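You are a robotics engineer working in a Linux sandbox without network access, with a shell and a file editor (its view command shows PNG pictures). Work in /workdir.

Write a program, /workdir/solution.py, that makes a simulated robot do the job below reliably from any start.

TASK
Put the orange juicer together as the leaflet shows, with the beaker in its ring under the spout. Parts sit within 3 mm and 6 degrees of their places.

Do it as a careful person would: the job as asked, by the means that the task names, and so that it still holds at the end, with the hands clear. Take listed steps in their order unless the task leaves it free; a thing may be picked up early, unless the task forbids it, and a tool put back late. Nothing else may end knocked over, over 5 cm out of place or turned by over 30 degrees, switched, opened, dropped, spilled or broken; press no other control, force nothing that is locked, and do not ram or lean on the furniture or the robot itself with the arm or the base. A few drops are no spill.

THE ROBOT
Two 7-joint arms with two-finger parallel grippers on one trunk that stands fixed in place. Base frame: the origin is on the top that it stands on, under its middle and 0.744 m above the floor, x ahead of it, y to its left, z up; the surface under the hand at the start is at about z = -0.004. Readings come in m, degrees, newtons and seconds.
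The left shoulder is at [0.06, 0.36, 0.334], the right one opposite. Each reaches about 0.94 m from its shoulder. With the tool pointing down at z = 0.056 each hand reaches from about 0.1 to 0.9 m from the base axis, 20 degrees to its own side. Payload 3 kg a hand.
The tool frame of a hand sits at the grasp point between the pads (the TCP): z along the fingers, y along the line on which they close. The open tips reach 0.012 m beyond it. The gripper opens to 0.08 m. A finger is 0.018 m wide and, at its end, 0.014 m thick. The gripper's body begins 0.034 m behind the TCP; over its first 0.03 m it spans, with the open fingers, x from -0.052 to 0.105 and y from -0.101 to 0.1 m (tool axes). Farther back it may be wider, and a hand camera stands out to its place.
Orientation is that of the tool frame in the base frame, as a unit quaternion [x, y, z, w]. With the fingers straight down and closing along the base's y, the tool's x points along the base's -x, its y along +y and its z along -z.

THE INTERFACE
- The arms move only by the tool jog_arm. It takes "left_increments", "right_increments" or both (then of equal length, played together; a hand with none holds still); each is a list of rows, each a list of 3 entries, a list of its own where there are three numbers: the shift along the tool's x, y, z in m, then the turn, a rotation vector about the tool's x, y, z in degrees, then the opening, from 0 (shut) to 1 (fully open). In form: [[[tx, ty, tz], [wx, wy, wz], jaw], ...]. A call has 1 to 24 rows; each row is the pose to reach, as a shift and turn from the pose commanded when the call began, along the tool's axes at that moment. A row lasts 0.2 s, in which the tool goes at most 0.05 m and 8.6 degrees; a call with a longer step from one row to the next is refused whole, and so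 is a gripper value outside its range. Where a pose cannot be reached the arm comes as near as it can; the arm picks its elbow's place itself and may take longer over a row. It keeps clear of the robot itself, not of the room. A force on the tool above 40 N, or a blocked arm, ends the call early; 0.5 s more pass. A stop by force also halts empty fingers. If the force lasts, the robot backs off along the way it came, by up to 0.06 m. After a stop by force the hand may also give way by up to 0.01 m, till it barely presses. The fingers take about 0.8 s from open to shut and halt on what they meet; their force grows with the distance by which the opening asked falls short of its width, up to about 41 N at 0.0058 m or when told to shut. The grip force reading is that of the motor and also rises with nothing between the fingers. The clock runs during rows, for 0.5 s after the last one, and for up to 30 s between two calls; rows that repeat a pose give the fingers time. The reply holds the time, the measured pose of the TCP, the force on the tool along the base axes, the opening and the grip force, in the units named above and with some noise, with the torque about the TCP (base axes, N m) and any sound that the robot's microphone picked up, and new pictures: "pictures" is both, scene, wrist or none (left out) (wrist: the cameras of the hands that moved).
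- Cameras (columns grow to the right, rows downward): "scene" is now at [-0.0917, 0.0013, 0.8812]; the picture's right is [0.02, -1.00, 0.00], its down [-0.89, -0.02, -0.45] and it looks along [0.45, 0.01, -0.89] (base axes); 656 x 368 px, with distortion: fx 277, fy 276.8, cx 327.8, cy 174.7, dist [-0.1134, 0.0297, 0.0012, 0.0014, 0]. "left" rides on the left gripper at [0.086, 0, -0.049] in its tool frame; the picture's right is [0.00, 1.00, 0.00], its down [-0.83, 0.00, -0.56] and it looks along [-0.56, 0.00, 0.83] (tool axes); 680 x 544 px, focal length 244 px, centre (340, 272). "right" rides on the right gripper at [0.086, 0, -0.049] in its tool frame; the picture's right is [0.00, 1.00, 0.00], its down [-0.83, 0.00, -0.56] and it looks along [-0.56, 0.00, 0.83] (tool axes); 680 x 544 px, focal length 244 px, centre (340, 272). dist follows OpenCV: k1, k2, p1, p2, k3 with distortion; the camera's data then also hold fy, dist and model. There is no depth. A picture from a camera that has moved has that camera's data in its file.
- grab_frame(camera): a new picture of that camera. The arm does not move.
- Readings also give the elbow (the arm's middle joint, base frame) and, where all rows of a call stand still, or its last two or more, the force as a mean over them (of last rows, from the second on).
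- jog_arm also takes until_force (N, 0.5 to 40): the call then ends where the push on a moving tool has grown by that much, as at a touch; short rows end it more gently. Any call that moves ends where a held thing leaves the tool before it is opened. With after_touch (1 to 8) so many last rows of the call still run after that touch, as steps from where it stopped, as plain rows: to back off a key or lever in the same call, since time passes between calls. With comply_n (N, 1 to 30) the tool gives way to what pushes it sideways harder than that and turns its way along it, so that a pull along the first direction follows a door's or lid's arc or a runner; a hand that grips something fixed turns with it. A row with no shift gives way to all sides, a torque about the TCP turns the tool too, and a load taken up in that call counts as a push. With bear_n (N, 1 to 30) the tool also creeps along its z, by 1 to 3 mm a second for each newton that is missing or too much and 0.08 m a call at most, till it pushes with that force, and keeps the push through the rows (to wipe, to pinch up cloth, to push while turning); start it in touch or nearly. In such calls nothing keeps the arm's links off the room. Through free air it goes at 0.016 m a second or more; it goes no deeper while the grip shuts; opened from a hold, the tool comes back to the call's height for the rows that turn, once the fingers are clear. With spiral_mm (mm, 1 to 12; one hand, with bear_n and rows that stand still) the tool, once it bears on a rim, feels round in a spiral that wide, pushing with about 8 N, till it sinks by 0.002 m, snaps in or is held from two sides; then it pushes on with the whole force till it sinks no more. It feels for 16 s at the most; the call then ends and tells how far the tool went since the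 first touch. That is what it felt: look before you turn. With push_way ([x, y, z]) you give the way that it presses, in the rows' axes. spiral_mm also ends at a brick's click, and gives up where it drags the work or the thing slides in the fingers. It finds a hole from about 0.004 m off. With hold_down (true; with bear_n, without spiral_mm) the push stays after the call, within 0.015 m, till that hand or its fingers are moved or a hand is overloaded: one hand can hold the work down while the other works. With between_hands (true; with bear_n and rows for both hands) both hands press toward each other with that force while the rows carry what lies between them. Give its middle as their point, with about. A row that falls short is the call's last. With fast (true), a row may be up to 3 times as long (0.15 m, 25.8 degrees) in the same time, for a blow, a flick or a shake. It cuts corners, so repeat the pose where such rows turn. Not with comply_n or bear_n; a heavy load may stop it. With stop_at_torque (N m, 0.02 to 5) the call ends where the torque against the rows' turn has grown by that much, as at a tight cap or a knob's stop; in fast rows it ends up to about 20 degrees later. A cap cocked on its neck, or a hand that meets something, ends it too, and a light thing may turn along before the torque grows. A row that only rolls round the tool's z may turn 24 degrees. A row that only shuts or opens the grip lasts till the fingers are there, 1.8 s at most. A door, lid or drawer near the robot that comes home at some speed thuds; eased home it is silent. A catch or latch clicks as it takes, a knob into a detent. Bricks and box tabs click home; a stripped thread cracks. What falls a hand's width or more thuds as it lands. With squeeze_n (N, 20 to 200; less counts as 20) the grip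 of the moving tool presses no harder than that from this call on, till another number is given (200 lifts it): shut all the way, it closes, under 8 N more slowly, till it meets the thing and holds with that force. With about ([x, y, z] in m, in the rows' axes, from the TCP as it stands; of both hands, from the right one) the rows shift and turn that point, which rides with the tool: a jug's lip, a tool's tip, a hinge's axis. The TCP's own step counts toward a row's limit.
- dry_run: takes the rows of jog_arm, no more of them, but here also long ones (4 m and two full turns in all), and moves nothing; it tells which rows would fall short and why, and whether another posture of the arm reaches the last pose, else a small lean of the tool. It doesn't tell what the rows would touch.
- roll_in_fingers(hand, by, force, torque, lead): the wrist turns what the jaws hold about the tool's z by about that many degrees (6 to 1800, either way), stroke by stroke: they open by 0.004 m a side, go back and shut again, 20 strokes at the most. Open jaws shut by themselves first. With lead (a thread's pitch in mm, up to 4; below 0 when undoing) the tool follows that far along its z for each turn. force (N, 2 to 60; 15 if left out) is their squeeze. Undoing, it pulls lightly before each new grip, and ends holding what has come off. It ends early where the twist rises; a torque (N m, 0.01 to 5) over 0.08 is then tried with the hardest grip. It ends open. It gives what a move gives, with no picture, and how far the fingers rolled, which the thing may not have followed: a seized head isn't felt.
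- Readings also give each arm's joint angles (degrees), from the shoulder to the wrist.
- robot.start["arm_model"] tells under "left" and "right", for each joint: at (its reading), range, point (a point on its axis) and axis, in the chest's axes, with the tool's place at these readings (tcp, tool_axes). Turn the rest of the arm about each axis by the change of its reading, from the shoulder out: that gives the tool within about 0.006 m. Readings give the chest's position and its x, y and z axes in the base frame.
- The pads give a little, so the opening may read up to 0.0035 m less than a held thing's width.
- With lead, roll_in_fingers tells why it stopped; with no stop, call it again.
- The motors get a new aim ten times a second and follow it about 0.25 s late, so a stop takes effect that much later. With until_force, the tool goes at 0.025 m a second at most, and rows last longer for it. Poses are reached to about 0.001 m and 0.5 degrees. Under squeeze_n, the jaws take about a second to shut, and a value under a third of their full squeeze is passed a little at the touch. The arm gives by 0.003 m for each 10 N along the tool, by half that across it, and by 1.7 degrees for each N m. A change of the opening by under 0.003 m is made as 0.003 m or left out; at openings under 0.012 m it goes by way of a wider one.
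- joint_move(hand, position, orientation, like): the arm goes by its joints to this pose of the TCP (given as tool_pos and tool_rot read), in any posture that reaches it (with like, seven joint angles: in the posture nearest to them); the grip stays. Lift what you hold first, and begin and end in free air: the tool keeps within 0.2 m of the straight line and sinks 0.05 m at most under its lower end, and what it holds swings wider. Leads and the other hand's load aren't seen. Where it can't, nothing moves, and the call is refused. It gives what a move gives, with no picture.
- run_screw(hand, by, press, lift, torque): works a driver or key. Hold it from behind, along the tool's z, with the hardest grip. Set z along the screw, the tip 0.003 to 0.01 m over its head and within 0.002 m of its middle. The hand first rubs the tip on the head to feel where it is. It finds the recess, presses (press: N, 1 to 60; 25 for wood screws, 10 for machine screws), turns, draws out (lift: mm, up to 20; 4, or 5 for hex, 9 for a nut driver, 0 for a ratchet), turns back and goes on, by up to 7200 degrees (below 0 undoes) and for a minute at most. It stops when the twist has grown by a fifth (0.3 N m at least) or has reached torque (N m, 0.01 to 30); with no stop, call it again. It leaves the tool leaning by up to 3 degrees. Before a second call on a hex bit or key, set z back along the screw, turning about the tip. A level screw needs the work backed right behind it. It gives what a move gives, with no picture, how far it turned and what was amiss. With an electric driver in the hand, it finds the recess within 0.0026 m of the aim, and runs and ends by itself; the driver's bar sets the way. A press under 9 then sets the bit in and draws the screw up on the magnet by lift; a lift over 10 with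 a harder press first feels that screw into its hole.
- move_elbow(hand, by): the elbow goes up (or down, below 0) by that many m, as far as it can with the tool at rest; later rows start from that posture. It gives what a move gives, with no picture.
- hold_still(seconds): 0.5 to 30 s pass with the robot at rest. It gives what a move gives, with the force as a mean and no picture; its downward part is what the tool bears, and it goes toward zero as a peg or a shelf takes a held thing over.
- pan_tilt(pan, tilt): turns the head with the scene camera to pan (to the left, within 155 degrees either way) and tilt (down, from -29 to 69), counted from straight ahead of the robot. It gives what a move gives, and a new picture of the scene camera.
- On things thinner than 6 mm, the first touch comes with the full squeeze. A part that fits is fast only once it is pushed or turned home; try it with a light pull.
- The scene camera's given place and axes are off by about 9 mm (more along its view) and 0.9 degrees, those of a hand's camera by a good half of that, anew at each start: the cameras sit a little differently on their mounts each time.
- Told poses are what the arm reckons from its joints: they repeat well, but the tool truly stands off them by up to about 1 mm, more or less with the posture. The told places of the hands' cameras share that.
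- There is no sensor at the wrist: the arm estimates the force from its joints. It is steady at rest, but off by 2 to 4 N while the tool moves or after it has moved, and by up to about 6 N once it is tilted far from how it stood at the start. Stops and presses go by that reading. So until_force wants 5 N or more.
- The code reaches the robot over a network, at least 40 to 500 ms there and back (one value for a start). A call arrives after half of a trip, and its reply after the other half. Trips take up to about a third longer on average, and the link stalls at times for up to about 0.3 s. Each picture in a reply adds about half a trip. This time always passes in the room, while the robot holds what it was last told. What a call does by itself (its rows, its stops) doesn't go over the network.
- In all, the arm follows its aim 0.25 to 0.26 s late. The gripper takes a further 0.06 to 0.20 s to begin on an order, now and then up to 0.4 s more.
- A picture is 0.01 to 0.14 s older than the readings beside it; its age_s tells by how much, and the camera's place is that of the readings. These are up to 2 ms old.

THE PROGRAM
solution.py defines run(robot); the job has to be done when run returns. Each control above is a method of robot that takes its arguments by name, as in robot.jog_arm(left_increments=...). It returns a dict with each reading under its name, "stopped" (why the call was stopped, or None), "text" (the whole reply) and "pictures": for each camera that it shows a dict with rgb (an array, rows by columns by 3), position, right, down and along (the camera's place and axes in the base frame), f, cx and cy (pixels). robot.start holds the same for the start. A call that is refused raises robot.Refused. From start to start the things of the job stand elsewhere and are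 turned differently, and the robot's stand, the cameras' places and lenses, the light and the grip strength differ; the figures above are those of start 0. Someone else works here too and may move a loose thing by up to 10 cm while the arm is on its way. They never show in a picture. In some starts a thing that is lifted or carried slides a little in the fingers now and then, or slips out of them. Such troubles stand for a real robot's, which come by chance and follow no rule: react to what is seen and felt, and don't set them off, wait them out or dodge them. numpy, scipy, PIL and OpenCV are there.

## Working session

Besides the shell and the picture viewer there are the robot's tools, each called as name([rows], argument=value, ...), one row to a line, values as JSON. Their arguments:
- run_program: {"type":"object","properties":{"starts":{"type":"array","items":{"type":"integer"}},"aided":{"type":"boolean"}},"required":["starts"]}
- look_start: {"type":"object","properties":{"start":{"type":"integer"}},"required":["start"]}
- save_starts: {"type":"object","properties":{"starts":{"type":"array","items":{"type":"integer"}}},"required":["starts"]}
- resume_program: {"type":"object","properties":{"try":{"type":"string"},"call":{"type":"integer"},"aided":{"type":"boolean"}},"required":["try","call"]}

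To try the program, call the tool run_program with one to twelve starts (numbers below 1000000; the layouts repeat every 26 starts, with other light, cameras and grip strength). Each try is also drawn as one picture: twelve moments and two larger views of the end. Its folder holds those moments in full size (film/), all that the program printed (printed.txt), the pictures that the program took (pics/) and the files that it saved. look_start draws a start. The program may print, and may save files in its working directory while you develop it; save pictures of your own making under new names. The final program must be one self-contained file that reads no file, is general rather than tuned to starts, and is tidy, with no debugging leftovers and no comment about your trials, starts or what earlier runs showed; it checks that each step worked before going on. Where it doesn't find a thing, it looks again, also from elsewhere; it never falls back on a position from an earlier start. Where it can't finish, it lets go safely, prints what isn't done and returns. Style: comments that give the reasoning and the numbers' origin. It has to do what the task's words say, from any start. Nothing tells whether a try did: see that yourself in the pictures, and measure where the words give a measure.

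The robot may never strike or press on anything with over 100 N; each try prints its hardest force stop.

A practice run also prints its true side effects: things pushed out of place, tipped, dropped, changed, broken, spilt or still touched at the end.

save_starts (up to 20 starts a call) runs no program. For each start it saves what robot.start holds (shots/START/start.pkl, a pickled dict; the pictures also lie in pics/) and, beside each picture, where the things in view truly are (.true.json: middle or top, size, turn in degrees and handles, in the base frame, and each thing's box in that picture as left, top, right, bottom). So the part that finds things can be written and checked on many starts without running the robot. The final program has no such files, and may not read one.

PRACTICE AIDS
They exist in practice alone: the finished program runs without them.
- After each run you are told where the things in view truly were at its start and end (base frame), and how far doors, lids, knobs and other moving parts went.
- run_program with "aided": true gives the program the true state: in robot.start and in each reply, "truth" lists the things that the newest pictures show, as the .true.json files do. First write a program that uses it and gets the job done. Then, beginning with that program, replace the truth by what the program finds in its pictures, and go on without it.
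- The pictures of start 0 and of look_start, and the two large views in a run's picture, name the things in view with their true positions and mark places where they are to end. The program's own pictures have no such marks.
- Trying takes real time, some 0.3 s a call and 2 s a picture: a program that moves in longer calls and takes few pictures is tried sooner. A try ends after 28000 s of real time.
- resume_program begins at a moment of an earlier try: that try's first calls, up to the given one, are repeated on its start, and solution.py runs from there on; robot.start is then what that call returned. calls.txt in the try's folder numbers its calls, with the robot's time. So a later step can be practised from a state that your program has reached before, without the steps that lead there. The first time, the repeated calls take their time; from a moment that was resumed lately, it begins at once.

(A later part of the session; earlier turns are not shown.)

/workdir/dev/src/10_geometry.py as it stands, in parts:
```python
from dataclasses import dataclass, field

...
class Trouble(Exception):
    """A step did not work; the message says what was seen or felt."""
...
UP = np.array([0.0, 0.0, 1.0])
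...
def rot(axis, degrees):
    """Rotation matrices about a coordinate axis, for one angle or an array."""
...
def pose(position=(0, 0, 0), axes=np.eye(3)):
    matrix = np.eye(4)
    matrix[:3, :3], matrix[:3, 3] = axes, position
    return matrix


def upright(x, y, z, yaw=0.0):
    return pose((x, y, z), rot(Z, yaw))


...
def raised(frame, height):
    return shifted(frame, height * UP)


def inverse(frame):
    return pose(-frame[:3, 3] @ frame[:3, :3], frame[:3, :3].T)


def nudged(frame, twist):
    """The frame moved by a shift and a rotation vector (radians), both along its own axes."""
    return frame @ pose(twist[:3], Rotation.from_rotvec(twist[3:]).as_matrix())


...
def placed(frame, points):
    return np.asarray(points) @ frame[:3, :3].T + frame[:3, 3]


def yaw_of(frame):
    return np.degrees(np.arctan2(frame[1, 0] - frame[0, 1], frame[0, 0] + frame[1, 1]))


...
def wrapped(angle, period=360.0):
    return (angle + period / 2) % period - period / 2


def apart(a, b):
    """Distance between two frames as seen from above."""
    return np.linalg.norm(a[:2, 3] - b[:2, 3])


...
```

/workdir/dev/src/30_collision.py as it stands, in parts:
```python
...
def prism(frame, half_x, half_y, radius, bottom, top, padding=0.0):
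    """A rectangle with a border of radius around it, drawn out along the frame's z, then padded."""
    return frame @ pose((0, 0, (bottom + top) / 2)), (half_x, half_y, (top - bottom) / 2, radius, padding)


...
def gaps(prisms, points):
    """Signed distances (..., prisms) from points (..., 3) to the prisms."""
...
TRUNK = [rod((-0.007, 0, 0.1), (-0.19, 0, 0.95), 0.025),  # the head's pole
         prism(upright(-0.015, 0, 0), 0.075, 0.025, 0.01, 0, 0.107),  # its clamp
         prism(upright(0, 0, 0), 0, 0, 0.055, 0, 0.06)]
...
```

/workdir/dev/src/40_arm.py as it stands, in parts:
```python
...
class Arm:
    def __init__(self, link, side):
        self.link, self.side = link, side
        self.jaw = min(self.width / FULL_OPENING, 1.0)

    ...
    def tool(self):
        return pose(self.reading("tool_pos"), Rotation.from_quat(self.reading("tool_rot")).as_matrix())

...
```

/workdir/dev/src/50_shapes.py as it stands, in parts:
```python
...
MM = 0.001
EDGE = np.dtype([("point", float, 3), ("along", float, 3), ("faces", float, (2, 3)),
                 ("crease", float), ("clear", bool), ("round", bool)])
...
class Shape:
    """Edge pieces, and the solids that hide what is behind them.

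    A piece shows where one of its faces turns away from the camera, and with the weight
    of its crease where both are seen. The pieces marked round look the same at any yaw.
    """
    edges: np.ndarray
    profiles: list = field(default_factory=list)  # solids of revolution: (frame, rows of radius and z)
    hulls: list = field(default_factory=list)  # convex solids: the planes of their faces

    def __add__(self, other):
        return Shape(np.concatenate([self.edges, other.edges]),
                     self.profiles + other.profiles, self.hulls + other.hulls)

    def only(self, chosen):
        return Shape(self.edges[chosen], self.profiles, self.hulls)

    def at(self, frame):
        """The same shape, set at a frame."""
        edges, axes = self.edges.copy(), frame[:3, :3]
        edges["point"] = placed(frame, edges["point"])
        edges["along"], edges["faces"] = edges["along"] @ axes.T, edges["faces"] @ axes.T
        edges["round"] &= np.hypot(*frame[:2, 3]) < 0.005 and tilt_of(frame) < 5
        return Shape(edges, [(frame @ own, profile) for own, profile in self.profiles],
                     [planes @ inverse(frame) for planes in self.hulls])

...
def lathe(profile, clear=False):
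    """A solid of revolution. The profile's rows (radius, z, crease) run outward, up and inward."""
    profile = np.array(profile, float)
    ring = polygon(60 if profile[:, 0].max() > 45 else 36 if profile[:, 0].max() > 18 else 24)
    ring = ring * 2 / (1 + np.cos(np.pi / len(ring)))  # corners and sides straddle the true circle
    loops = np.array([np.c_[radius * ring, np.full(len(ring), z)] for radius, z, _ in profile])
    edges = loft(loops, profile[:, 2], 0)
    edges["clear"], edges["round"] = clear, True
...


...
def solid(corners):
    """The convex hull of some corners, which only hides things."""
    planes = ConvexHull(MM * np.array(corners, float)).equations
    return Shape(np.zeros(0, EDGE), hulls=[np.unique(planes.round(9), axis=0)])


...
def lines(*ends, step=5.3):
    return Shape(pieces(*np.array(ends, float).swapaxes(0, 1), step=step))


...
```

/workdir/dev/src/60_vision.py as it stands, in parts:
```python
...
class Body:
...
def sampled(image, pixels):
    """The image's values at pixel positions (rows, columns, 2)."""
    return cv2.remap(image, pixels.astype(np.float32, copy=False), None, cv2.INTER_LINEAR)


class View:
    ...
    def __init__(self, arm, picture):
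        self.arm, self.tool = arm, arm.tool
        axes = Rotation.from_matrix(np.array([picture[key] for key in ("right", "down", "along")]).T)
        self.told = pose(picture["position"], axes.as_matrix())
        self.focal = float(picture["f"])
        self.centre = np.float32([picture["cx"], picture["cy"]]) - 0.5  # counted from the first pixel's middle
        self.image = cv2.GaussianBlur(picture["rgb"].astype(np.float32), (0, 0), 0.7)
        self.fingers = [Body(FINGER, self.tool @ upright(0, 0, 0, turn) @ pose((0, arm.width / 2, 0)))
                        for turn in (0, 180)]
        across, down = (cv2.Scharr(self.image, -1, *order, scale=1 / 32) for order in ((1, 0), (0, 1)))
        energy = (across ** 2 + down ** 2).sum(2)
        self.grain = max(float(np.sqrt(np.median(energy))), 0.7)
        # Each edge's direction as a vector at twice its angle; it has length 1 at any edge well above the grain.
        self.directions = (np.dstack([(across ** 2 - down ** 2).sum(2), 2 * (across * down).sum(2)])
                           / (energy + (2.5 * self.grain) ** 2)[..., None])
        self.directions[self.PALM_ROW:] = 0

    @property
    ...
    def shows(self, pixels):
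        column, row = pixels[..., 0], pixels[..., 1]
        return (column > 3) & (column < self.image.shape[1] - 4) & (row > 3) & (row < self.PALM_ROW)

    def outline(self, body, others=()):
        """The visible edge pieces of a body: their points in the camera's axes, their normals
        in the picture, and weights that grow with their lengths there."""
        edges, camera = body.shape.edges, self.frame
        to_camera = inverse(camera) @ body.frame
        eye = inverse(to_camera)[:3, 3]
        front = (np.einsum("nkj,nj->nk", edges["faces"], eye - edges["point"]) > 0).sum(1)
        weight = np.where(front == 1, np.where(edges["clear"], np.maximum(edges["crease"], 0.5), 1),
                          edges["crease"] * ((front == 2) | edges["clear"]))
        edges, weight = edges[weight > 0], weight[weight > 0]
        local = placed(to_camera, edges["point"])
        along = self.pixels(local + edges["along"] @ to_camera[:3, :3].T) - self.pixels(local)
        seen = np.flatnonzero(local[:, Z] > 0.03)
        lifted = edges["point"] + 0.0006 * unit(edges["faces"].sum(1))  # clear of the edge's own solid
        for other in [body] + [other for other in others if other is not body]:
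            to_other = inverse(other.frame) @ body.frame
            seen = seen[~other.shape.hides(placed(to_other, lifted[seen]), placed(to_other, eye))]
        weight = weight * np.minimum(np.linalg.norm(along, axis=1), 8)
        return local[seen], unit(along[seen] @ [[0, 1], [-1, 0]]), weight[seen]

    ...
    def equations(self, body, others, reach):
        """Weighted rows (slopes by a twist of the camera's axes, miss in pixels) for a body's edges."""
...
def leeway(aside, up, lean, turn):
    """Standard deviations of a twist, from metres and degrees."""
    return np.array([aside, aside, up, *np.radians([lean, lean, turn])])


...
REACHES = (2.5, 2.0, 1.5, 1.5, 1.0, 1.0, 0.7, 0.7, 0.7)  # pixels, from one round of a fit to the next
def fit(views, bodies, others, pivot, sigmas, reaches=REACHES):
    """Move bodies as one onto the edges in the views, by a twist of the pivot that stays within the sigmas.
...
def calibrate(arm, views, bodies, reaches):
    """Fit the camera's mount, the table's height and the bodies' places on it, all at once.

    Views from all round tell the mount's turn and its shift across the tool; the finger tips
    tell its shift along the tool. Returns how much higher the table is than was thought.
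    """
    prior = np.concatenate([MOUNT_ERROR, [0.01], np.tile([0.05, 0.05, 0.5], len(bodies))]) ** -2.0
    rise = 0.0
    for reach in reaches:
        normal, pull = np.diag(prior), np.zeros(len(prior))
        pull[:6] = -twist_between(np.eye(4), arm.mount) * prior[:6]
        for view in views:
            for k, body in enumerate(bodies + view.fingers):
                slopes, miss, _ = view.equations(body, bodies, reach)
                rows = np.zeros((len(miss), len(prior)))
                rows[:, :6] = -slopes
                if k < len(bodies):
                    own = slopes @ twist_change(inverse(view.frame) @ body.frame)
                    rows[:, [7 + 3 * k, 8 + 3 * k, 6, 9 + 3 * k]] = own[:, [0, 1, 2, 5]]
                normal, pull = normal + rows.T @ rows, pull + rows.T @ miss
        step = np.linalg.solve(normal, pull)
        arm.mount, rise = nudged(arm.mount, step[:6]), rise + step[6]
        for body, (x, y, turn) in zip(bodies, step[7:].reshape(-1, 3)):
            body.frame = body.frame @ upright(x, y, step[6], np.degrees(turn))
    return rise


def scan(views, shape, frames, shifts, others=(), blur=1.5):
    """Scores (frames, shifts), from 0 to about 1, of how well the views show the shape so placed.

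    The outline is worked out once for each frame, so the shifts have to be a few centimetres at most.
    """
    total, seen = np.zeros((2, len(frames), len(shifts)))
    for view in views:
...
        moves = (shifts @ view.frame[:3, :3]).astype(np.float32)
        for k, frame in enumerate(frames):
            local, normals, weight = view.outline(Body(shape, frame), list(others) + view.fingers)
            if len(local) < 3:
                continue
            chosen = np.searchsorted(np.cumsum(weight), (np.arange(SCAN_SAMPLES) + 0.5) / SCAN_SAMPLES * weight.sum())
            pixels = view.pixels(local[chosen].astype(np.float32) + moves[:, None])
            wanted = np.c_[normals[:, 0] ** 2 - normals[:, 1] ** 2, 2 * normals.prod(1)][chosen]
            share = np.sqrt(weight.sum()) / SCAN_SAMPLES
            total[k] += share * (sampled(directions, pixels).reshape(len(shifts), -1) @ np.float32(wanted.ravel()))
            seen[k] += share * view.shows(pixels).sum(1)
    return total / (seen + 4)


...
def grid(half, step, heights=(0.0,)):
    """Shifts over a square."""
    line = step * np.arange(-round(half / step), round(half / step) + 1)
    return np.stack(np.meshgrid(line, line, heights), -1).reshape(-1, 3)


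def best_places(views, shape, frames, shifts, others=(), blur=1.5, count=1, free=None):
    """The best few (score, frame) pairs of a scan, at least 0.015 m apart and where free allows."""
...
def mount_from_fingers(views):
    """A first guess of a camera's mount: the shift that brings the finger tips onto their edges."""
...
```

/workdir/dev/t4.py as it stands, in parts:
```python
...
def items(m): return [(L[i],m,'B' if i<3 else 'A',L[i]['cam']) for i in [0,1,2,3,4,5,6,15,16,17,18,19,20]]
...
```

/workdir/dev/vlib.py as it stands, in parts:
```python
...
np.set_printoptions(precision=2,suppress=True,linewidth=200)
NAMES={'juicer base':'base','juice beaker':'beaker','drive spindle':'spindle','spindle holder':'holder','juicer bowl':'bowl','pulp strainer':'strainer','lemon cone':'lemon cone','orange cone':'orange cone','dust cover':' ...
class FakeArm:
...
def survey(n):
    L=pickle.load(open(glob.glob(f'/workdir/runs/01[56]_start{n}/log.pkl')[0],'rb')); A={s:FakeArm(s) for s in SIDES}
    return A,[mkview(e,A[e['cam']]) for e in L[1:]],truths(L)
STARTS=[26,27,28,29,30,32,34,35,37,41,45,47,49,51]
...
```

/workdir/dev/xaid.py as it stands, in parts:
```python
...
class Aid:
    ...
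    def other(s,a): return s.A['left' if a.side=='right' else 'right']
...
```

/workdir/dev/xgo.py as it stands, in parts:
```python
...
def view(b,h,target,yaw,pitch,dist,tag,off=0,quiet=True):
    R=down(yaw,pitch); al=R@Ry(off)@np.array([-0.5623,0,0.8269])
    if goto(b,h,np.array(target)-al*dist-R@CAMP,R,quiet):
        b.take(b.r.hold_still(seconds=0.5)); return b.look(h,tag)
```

View /tmp/m.png

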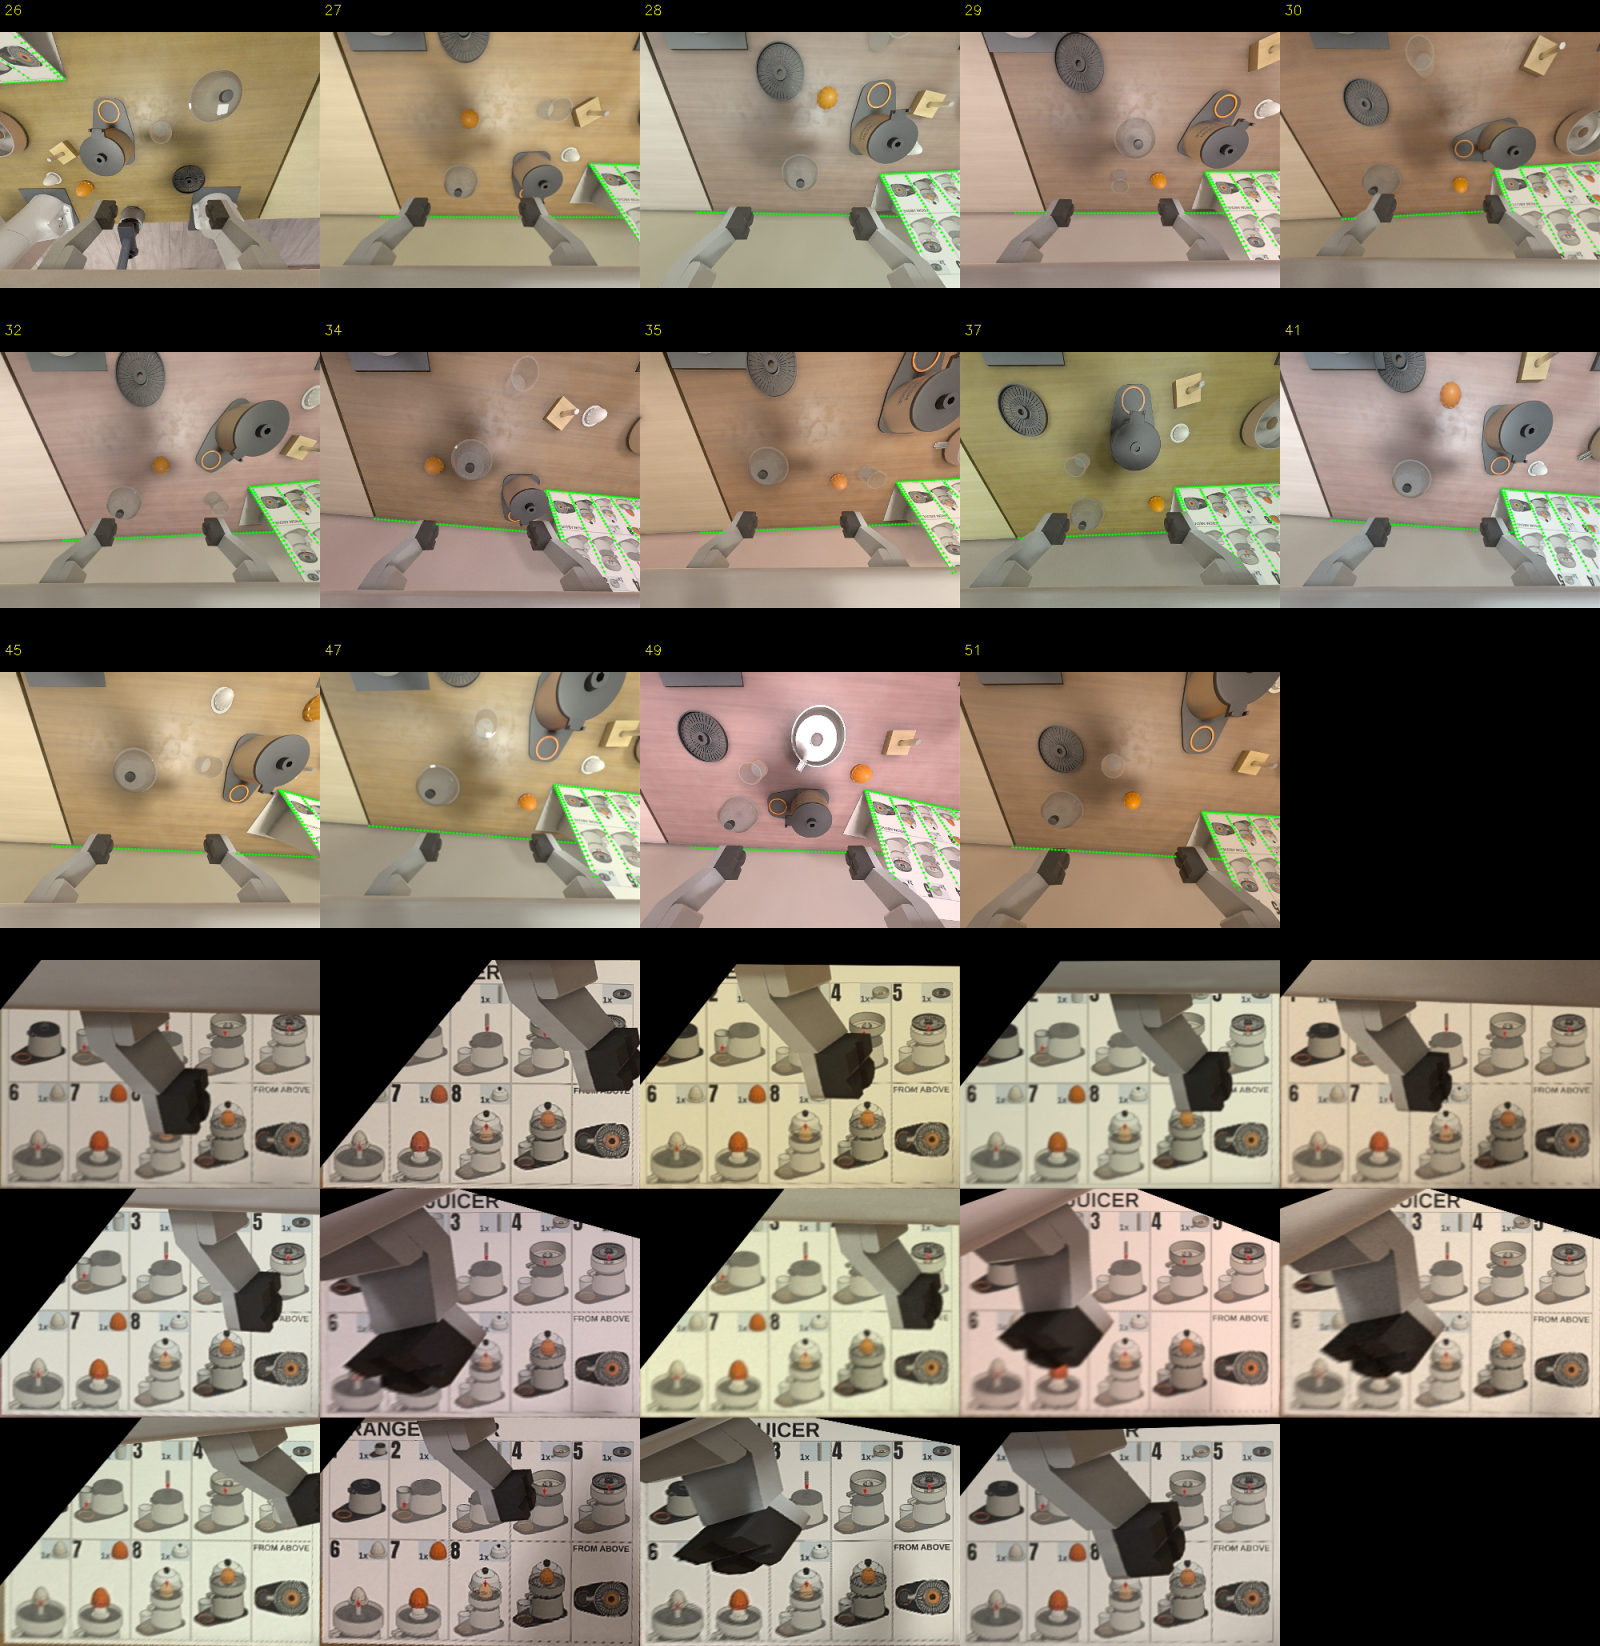

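```bash
cd /workdir/dev && cat > src/65_world.py <<'E'
# ---------------------------------------------------------------------------
# The juicer, and what is known of where its parts are
# ---------------------------------------------------------------------------
@dataclass(frozen=True)
class Part:
    name: str
    seat: np.ndarray  # its place in the base's frame
    entry: float  # the height over its seat at which the fit begins
    lift: float  # a height over its seat at which it clears all that is below
    grip: float  # the height over its foot at which the jaws take it
    opening: float
    width: float  # what the jaws read when they hold it


PARTS = {part.name: part for part in (  # in the leaflet's order; step 1 is the base itself
    Part("beaker", raised(RING, 0.0103), 0.006, 0.06, 0.070, 0.076, 0.057),
    Part("spindle", pose(0.100 * UP), 0.016, 0.055, 0.055, 0.04, 0.012),
    Part("bowl", pose(0.1003 * UP), 0.017, 0.095, 0.039, 0.03, 0.004),
    Part("strainer", pose(0.122 * UP), 0.048, 0.08, 0.018, 0.055, 0.031),
    Part("lemon cone", pose(0.138 * UP), 0.032, 0.06, 0.0165, 0.06, 0.041),
    Part("orange cone", pose(0.141 * UP), 0.04, 0.07, 0.023, 0.075, 0.056),
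    Part("cover", pose(0.137 * UP), 0.009, 0.085, 0.083, 0.05, 0.025))}
PERIODS = {"base": 360, "bowl": 360, "leaflet": 360, "holder": 90, "spindle": 60}  # the rest is round
IN_HOLDER = pose(0.005 * UP)  # where the spindle waits

# The room that each thing takes up: (y, half x, half y, border, bottom, top) of upright prisms, in mm.
BULK = {
    "base": [(-40, 46, 86, 20, 0, 16), (0, 0, 0, 64, 0, 55), (0, 0, 0, 61, 0, 101), (0, 0, 0, 14, 0, 116),
             (-67, 16, 10, 0, 90, 113)],
    "beaker": [(0, 0, 0, 29, 0, 75)],
    "spindle": [(0, 0, 0, 7, 0, 70)],
    "holder": [(0, 30, 30, 0, 0, 24)],
    "bowl": [(0, 0, 0, 68, 0, 45), (-83, 10, 16, 0, 0, 12)],
    "strainer": [(0, 0, 0, 63, 0, 11), (0, 0, 0, 16, 0, 16)],
    "lemon cone": [(0, 0, 0, 27, 0, 3), (0, 0, 0, 21, 0, 28), (0, 0, 0, 15, 0, 43)],
    "orange cone": [(0, 0, 0, 29, 0, 33), (0, 0, 0, 22, 0, 54)],
    "cover": [(0, 0, 0, 69, 0, 12), (0, 0, 0, 62, 0, 55), (0, 0, 0, 50, 0, 66), (0, 0, 0, 13, 0, 88)],
}
WALL_FOOT = lines(((0, -600, 0), (0, 600, 0)), step=15)
TABLE_TILES = [(x, y) for x in np.arange(0, 0.71, 0.1) for y in np.arange(-0.5, 0.61, 0.1)]  # the arms' reach


def bulk(name, frame):
    if name == "leaflet":  # the board, and the leg that props it up
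        return [prism(frame @ BOARD, 0.21, 0.003, 0, 0, 0.3),
                prism(frame @ pose((0, 0.096, 0), rot(X, 9)), 0.21, 0.003, 0, 0, 0.268)]
    return [prism(frame @ pose((0, MM * y, 0)), *MM * np.array(sizes)) for y, *sizes in BULK[name]]


def turned(frame, yaw):
    """The frame turned about the vertical through its origin."""
    return pose(frame[:3, 3], rot(Z, yaw) @ frame[:3, :3])


def on_table(sigma):
    """Leeway of a thing that stands; the arm's own reckoning of height is good to about 0.6 mm."""
    return leeway(sigma, 0.0006, 0.1, 2.5)


class World:
    SEEN = 0.3  # bare table and other things score up to about 0.25 in a scan, the thing itself 0.45 or more

    def __init__(self):
        self.bodies = {}
        self.installed = []
        self.table = -0.004
        self.wall = None

    def frame(self, name):
        return self.bodies[name].frame

    def seat(self, name):
        """Where a part belongs. The cover goes into the bowl, which has 2 mm of play on the base."""
        seat = self.frame("base") @ PARTS[name].seat
        if name == "cover":
            seat[:2, 3] = self.frame("bowl")[:2, 3]
        return upright(*seat[:3, 3], yaw_of(seat))

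    def group(self, name):
        """A thing with all that it carries."""
        if name == "base":
            return [name] + self.installed
        if name == "holder" and "spindle" in self.bodies and np.linalg.norm(
                (inverse(self.frame(name) @ IN_HOLDER) @ self.frame("spindle"))[:3, 3]) < 0.006:
            return [name, "spindle"]
        return [name]

    def others(self, names):
        return [body for name, body in self.bodies.items() if name not in names]

    def things(self, without=()):
        return [piece for name, body in self.bodies.items() if name not in without for piece in bulk(name, body.frame)]

    def room(self):
        """Table, wall and the sides of the work place. Until they are found, a safe guess of all that may stand there."""
        sides = [prism(upright(0, y, 0), 2, 0.5, 0, 0, 1.5) for y in (-1.5, 1.5)]
        if self.wall is None:
            return sides + [prism(np.eye(4), 2, 2, 0, -0.1, 0.2), prism(upright(1.06, 0, 0), 0.5, 2, 0, 0, 1.5),
                            prism(upright(0.7, 0.3, 0), 0.2, 0.5, 0, 0, 0.28)]
        return sides + [prism(np.eye(4), 2, 2, 0, -0.1, self.table - 0.002),
                        prism(self.wall @ pose((0.495, 0, 0)), 0.5, 2, 0, 0, 1.5),
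                        prism(upright(0, -1.2, 0), 2, 0.53, 0, 0, 0.1)]  # what lies on the next table

    def shape(self, name):
        """The shape of a thing with all that it carries."""
        shape = SHAPES[name]
        for carried in self.group(name)[1:]:
            shape += SHAPES[carried].at(inverse(self.frame(name)) @ self.frame(carried))
        return shape

    def put(self, name, frame):
        for carried in self.group(name)[1:]:
            self.bodies[carried].frame = frame @ inverse(self.frame(name)) @ self.frame(carried)
        self.bodies[name] = Body(SHAPES[name], frame)

    def refine(self, name, views, frame, spread=0.004):
        """(score, frame) of the best fit close to a frame."""
        shape, others = self.shape(name), self.others(self.group(name))
        turns = (-2, 0, 2) if name in PERIODS else (0,)
        frame = best_places(views, shape, [turned(frame, turn) for turn in turns], grid(spread, spread / 5), others)[0][1]
        frame = fit(views, [Body(shape, frame)], others, frame, on_table(0.003))[0]
        return scan(views, shape, [frame], np.zeros((1, 3)), others, blur=1)[0, 0], frame

    def search(self, name, views, tiles, heights=(0.0,)):
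        """(score, frame) of the best place for an upright thing on the free parts of some tiles of the table."""
        shape, group = self.shape(name), self.group(name)
        others, taken = self.others(group), self.things(group) + TRUNK
        round_part = shape.only(shape.edges["round"])
        if name == "holder":
            round_part, yaws = shape, (0, 22, 45, 67)
        else:
            yaws = (0,)
        radius = MM * max(max(row[1], row[3]) for row in BULK[name])
        places = best_places(views, round_part, [upright(x, y, self.table, yaw) for x, y in tiles for yaw in yaws],
                             grid(0.05, 0.004), others, blur=1.5 + (len(heights) > 1), count=3,
                             free=lambda places: gaps(taken, places + 0.008 * UP).min(-1) > radius - 0.01)
        found = []
        for _, frame in places:
            frame = best_places(views, round_part, [frame], grid(0.006, 0.0015, heights), others)[0][1]
            if name in PERIODS:
                frames = [turned(frame, yaw) for yaw in range(0, PERIODS[name], 3)]
                frame = best_places(views, shape, frames, grid(0.002, 0.002), others)[0][1]
            found.append(self.refine(name, views, frame))
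        return max(found, key=lambda pair: pair[0])

    def follow(self, name, views):
        """Find a thing where it was or, since someone may have moved it, nearby. False if it isn't seen."""
        score, frame = self.refine(name, views, self.frame(name))
        if score < 0.5:
            tiles = grid(0.1, 0.1)[:, :2] + frame[:2, 3]
            other_score, other_frame = self.search(name, views, tiles)
            if other_score > max(1.25 * score, self.SEEN + 0.1):
                score, frame = other_score, other_frame
        if score > self.SEEN:
            self.put(name, frame)
        return score > self.SEEN

    def find_surroundings(self, views):
        """The leaflet stands at the back and faces the robot; the wall meets the table behind everything."""
        leaflet = SHAPES["leaflet"]
        frames = [upright(x, y, self.table, yaw) for x in (0.5, 0.7) for y in np.arange(-0.5, 0.61, 0.2)
                  for yaw in range(-122, -57, 4)]
        score, frame = max((best_places(views, leaflet, [turned(frame, yaw) for yaw in range(-3, 4)],
                                        grid(0.012, 0.002), blur=1)[0]
                            for _, frame in best_places(views, leaflet, frames, grid(0.1, 0.008), blur=2.5, count=12)),
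                           key=lambda pair: pair[0])
        if score < 0.5:
            raise Trouble("the leaflet is not to be seen")
        self.put("leaflet", frame)
        frames = [upright(x, 0, self.table, yaw) for x in (0.55, 0.65, 0.75, 0.85) for yaw in np.arange(-27, 27.1, 0.75)]
        score, wall = best_places(views, WALL_FOOT, frames, np.outer(np.arange(-0.05, 0.05, 0.003), (1, 0, 0)),
                                  self.others(()), blur=2)[0]
        if score < self.SEEN:
            raise Trouble("the wall is not to be seen")
        return wall

    def calibrate(self, views, reaches):
        """Calibrate each hand's camera on all that has been found; the arms agree on the table's height."""
        heights = []
        for arm in dict.fromkeys(view.arm for view in views):
            bodies = [body for name, body in self.bodies.items() if name != "leaflet"]
            calibrate(arm, [view for view in views if view.arm is arm], bodies, reaches)
            heights.append(self.frame("base")[2, 3])
        self.table = np.mean(heights)
        for body in self.bodies.values():
            body.frame = raised(body.frame, self.table - heights[-1])

    def discover(self, views):
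        """Find everything, large things first, so that their edges don't pass for small ones."""
        self.bodies = {}
        for arm in dict.fromkeys(view.arm for view in views):
            arm.mount = mount_from_fingers([view for view in views if view.arm is arm])
        score, base = self.search("base", views, TABLE_TILES, heights=np.arange(-0.012, 0.013, 0.003))
        if score < self.SEEN:
            raise Trouble("the base is not to be seen")
        self.put("base", base)
        self.calibrate(views, (3, 3) + REACHES)
        wall = self.find_surroundings(views)
        for name in ("bowl", "strainer", "cover", "orange cone", "lemon cone", "holder", "beaker"):
            score, frame = self.search(name, views, TABLE_TILES)
            if score < self.SEEN:
                raise Trouble(f"the {name} is not to be seen")
            self.put(name, frame)
        self.put("spindle", self.frame("holder") @ IN_HOLDER)
        self.calibrate(views, REACHES[2:])
        self.wall = wall


E
python3 - <<'E'
s=open('/workdir/dev/src/60_vision.py').read()
s=s.replace("tell its shift along the tool. Returns how much higher the table is than was thought.","tell its shift along the tool.").replace("    rise = 0.0\n","").replace("arm.mount, rise = nudged(arm.mount, step[:6]), rise + step[6]","arm.mount = nudged(arm.mount, step[:6])").replace("    return rise\n","")
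open('/workdir/dev/src/60_vision.py','w').write(s)
s=open('/workdir/dev/src/40_arm.py').read()
s=s.replace("        self.jaw = min(","        self.mount = np.eye(4)  # how its camera sits off the place that the robot tells\n        self.jaw = min(")
open('/workdir/dev/src/40_arm.py','w').write(s)
E
cat > v4.py <<'E'
from vlib import *
for n in STARTS[int(sys.argv[1])::2]:
    A,V,T=survey(n); t=time.time(); W=World(); sc=[]
    o=W.search
    W.search=lambda *a,**k:(r:=o(*a,**k),sc.append(r[0]))[0]
    W.discover(V)
    print(n,'dz',round((W.table-T['base'][2,3])*1000,1),' '.join(f"{k[:4]} {apart(T[k],W.frame(k))*1000:.1f}"+(f"/{wrapped(yaw_of(T[k])-yaw_of(W.frame(k)),PERIODS[k]):.1f}" if k in PERIODS else '') for k in W.bodies if k in T),np.array(sc),round(time.time()-t))
E
export OMP_NUM_THREADS=1 OPENBLAS_NUM_THREADS=1; (timeout 560 python3 v4.py 0 > /tmp/a.txt 2>&1 &  timeout 560 python3 v4.py 1 > /tmp/b.txt 2>&1; wait); cat /tmp/a.txt /tmp/b.txt
```

```text
26 dz 0.1 base 1.3/-0.1 leaf 2.0/0.0 bowl 2.3/33.8 stra 0.7 cove 489.8 oran 1.6 lemo 2.1 hold 1.5/0.0 beak 0.6 spin 1.5/-6.0 [0.78 0.88 0.78 0.58 0.77 0.91 0.84 0.65] 37
28 dz -0.4 base 1.3/0.2 leaf 2.0/0.0 bowl 2.7/-118.4 stra 1.3 cove 1.1 oran 1.1 lemo 2.3 hold 265.5/-0.7 beak 1.9 spin 265.4/18.0 [0.82 0.91 0.82 0.59 0.96 0.8  0.32 0.61] 56
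30 dz 0.3 base 1.8/0.0 leaf 1.0/0.0 bowl 3.8/-0.4 stra 1.9 cove 548.8 oran 1.7 lemo 2.6 hold 411.3/-22.9 beak 1.4 spin 407.9/6.9 [0.7  0.83 0.8  0.47 0.88 0.82 0.75 0.55] 52
34 dz -0.0 base 0.1/0.4 leaf 0.0/0.0 bowl 0.7/-83.8 stra 866.8 cove 0.7 oran 0.6 lemo 0.8 hold 0.1/-0.2 beak 1.0 spin 0.3/-26.5 [0.68 0.89 0.85 0.58 0.82 0.86 0.88 0.58] 46
37 dz -0.8 base 0.7/0.3 leaf 1.0/0.0 bowl 2.7/47.9 stra 2.6 cove 401.8 oran 1.5 lemo 1.5 hold 2.3/0.3 beak 1.2 spin 2.6/1.4 [0.73 0.85 0.82 0.5  0.93 0.96 0.88 0.6 ] 43
Traceback (most recent call last):
  File "/workdir/dev/v4.py", line 6, in <module>
    W.discover(V)
    ~~~~~~~~~~^^^
  File "src", line 1124, in discover
vlib.Trouble: the holder is not to be seen
27 dz 0.3 base 1.1/-0.3 bowl 0.9/13.0 stra 0.2 cove 0.4 oran 0.9 lemo 0.7 hold 365.9/36.4 beak 1.0 spin 362.3/26.1 [0.78 0.87 0.8  0.59 0.87 0.84 0.7  0.63] 57
29 dz -0.1 base 0.5/0.4 leaf 1.0/0.0 bowl 2.5/114.6 stra 1.0 cove 506.0 oran 0.5 lemo 0.6 hold 1.0/-0.2 beak 1.0 spin 0.8/3.7 [0.77 0.86 0.8  0.68 0.97 0.93 0.87 0.56] 54
32 dz -0.5 base 0.8/0.2 leaf 1.0/0.0 bowl 1.2/32.7 stra 862.1 cove 386.8 oran 0.6 lemo 0.8 hold 194.6/-20.0 beak 1.0 spin 191.6/28.0 [0.86 0.85 0.82 0.66 0.95 0.88 0.65 0.57] 50
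35 dz -0.4 base 2.2/-1.8 leaf 1.0/-1.0 bowl 2.7/141.5 stra 754.1 cove 2.3 oran 1.3 lemo 5.6 hold 4.0/-0.1 beak 0.6 spin 3.8/1.9 [0.6  0.8  0.78 0.54 0.83 0.78 0.71 0.58] 44
41 dz -0.4 base 0.8/0.2 leaf 1.4/0.0 bowl 0.8/-151.9 stra 1.0 cove 0.2 oran 0.4 lemo 0.7 hold 0.8/-0.1 beak 532.3 spin 0.2/-1.6 [0.86 0.83 0.73 0.59 0.93 0.8  0.84 0.3 ] 41
47 dz -0.4 base 1.3/0.3 leaf 1.0/0.0 bowl 1.8/9.2 stra 0.6 cove 608.0 oran 1.1 lemo 1.5 hold 2.2/-0.3 beak 0.6 spin 2.3/4.9 [0.82 0.86 0.82 0.66 0.93 0.79 0.85 0.66] 41
51 dz 0.2 base 0.7/0.2 leaf 1.4/0.0 bowl 0.5/99.7 stra 0.7 cove 723.3 oran 0.1 lemo 1.9 hold 208.7/-5.6 beak 0.8 spin 209.7/-11.0 [0.82 0.9  0.76 0.64 0.97 0.87 0.53 0.63] 41
```

```bash
cd /workdir/dev && python3 - <<'E'
s=open('src/50_shapes.py').read()
s=s.replace('''# convex solids: the planes of their faces
''','''# convex solids: the planes of their faces
    corners: list = field(default_factory=list)  # points round each solid of either kind
''')
s=s.replace('''                     self.profiles + other.profiles, self.hulls + other.hulls)''','''                     self.profiles + other.profiles, self.hulls + other.hulls, self.corners + other.corners)''')
s=s.replace("return Shape(self.edges[chosen], self.profiles, self.hulls)","return Shape(self.edges[chosen], self.profiles, self.hulls, self.corners)")
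s=s.replace("[planes @ inverse(frame) for planes in self.hulls])","[planes @ inverse(frame) for planes in self.hulls], [placed(frame, points) for points in self.corners])")
s=s.replace("    return Shape(edges, [] if clear else [(np.eye(4), MM * profile[:, :2])])","    if clear:\n        return Shape(edges)\n    return Shape(edges, profiles=[(np.eye(4), MM * profile[:, :2])], corners=[MM * loops[:, ::2].reshape(-1, 3)])")
s=s.replace('''    planes = ConvexHull(MM * np.array(corners, float)).equations
    return Shape(np.zeros(0, EDGE), hulls=[np.unique(planes.round(9), axis=0)])''','''    corners = MM * np.array(corners, float)
    return Shape(np.zeros(0, EDGE), hulls=[np.unique(ConvexHull(corners).equations.round(9), axis=0)], corners=[corners])''')
open('src/50_shapes.py','w').write(s)
s=open('src/10_geometry.py').read().replace("from dataclasses import","from copy import copy\nfrom dataclasses import"); open('src/10_geometry.py','w').write(s)
s=open('src/60_vision.py').read()
s=s.replace('''        self.directions[self.PALM_ROW:] = 0
''','''        self.open = np.zeros(energy.shape, np.uint8)
        self.open[2:self.PALM_ROW, 2:-2] = 1
''')
s=s.replace('''    def outline(self''','''    def without(self, bodies):
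        """The same view with the fingers and some bodies blanked out, which leaves the rest of the table."""
        view = copy(self)
        view.open, view.fingers = self.open.copy(), []
        for body in list(bodies) + self.fingers:
            for corners in body.shape.corners:
                pixels = self.pixels(placed(inverse(self.frame) @ body.frame, corners))
                cv2.fillConvexPoly(view.open, cv2.convexHull(pixels.round().astype(np.int32)), 0)
        view.open = cv2.erode(view.open, np.ones((5, 5), np.uint8))
        return view

    def outline(self''')
s=s.replace('''        directions = cv2.GaussianBlur(view.directions, (0, 0), blur) * float(np.hypot(1, blur / 1.5))
''','''        directions = cv2.GaussianBlur(view.directions * view.open[..., None], (0, 0), blur) * float(np.hypot(1, blur / 1.5))
''').replace("seen[k] += share * view.shows(pixels).sum(1)","seen[k] += share * sampled(view.open, pixels).sum(1)")
s=s.replace("    return total / (seen + 4)","    return total / (seen + 2 + len(views))")
open('src/60_vision.py','w').write(s)
s=open('src/65_world.py').read()
s=s.replace('''places = best_places(views, round_part, [upright(x, y, self.table, yaw) for x, y in tiles for yaw in yaws],
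                             grid(0.05, 0.004), others, blur=1.5 + (len(heights) > 1), count=3,''','''places = best_places([view.without(others) for view in views], round_part,
                             [upright(x, y, self.table, yaw) for x, y in tiles for yaw in yaws],
                             grid(0.048, 0.004), blur=1.5 + (len(heights) > 1), count=3,''')
s=s.replace('''frame = best_places(views, shape, frames, grid(0.002, 0.002), others)[0][1]''','''frame = best_places(views, shape.only(~shape.edges["round"]), frames, grid(0, 1), others)[0][1]''')
s=s.replace('''    if name == "leaflet":  # the board, and the leg that props it up
        return [prism(frame @ BOARD, 0.21, 0.003, 0, 0, 0.3),''','''    if name == "leaflet":  # the board, the table under it, and the leg that props it up
        return [prism(frame @ BOARD, 0.21, 0.003, 0, 0, 0.3), prism(frame, 0.21, 0.09, 0, 0, 0.015),''')
open('src/65_world.py','w').write(s)
E
export OMP_NUM_THREADS=1 OPENBLAS_NUM_THREADS=1; (timeout 560 python3 v4.py 0 > /tmp/a.txt 2>&1 &  timeout 560 python3 v4.py 1 > /tmp/b.txt 2>&1; wait); cat /tmp/a.txt /tmp/b.txt
```

```text
26 dz 0.1 base 1.2/-0.1 leaf 2.0/0.0 bowl 2.3/36.1 stra 0.4 cove 0.9 oran 1.5 lemo 2.0 hold 1.4/0.0 beak 0.6 spin 1.3/-6.1 [0.77 0.82 0.75 0.51 0.72 0.87 0.81 0.62] 22
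28 dz -0.4 base 1.3/0.1 leaf 2.0/0.0 bowl 2.7/1.4 stra 1.3 cove 1.1 oran 1.1 lemo 2.3 hold 2.0/-0.0 beak 1.8 spin 2.0/0.3 [0.8  0.82 0.8  0.57 0.9  0.75 0.79 0.57] 35
30 dz 0.2 base 1.7/0.0 leaf 1.0/0.0 bowl 3.6/-0.4 stra 1.7 cove 2.5 oran 1.6 lemo 2.4 hold 2.8/0.1 beak 1.3 spin 3.0/-1.3 [0.69 0.81 0.77 0.38 0.83 0.74 0.74 0.53] 36
34 dz 0.0 base 0.0/0.4 leaf 0.0/0.0 bowl 0.7/-82.5 stra 0.8 cove 0.7 oran 0.6 lemo 0.7 hold 0.1/-0.2 beak 0.9 spin 0.3/-26.6 [0.66 0.85 0.64 0.56 0.77 0.81 0.83 0.56] 36
37 dz -0.8 base 0.8/0.4 leaf 1.0/0.0 bowl 3.1/61.5 stra 2.9 cove 1.4 oran 1.7 lemo 1.7 hold 2.6/0.3 beak 1.2 spin 2.8/1.5 [0.71 0.8  0.77 0.48 0.88 0.92 0.84 0.58] 37
45 dz 0.5 base 0.5/-0.3 leaf 1.0/0.0 bowl 0.6/0.4 stra 0.9 cove 0.4 oran 1.1 lemo 0.6 hold 1.2/-0.0 beak 0.7 spin 0.9/5.5 [0.82 0.81 0.75 0.64 0.83 0.88 0.67 0.6 ] 35
49 dz -0.4 base 0.6/-0.5 leaf 1.0/0.0 bowl 0.5/-0.6 stra 0.2 cove 0.2 oran 0.9 lemo 0.6 hold 0.6/-0.4 beak 0.6 spin 0.6/0.4 [0.83 0.85 0.78 0.52 0.92 0.71 0.79 0.61] 35
27 dz 0.3 base 1.0/-0.3 bowl 0.7/12.3 stra 0.3 cove 0.3 oran 0.9 lemo 0.7 hold 0.4/0.7 beak 0.9 spin 0.7/2.3 [0.76 0.82 0.76 0.57 0.81 0.8  0.72 0.61] 36
29 dz -0.1 base 0.4/0.4 leaf 1.0/0.0 bowl 2.0/-0.9 stra 1.0 cove 0.8 oran 0.5 lemo 0.5 hold 1.0/-0.1 beak 1.0 spin 0.7/3.7 [0.75 0.74 0.77 0.61 0.91 0.87 0.8  0.54] 37
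32 dz -0.4 base 0.7/0.2 leaf 1.0/0.0 bowl 1.1/0.3 stra 0.6 cove 1.0 oran 0.6 lemo 0.8 hold 1.1/-0.5 beak 0.8 spin 1.0/0.4 [0.84 0.79 0.78 0.52 0.88 0.82 0.8  0.54] 36
35 dz -0.4 base 2.2/-1.6 leaf 1.0/-1.0 bowl 2.6/0.3 stra 2.2 cove 2.3 oran 1.3 lemo 5.7 hold 4.1/-0.1 beak 0.6 spin 3.8/1.8 [0.58 0.72 0.73 0.53 0.79 0.7  0.66 0.56] 36
41 dz -0.4 base 0.8/0.2 leaf 1.4/0.0 bowl 0.9/0.3 stra 1.0 cove 0.2 oran 0.4 lemo 0.7 hold 0.8/-0.1 beak 1.0 spin 0.3/-1.4 [0.84 0.74 0.7  0.57 0.87 0.75 0.78 0.53] 37
47 dz -0.3 base 0.8/0.2 leaf 1.0/0.0 bowl 0.8/-2.8 stra 0.2 cove 0.4 oran 0.7 lemo 1.0 hold 1.4/-0.4 beak 0.3 spin 1.5/4.8 [0.8  0.82 0.77 0.61 0.88 0.75 0.8  0.63] 34
51 dz 0.1 base 0.8/0.2 leaf 1.4/0.0 bowl 0.9/-0.4 stra 0.8 cove 1.1 oran 0.0 lemo 2.1 hold 0.5/-0.4 beak 0.8 spin 0.4/1.3 [0.78 0.82 0.73 0.49 0.91 0.79 0.81 0.61] 34
```

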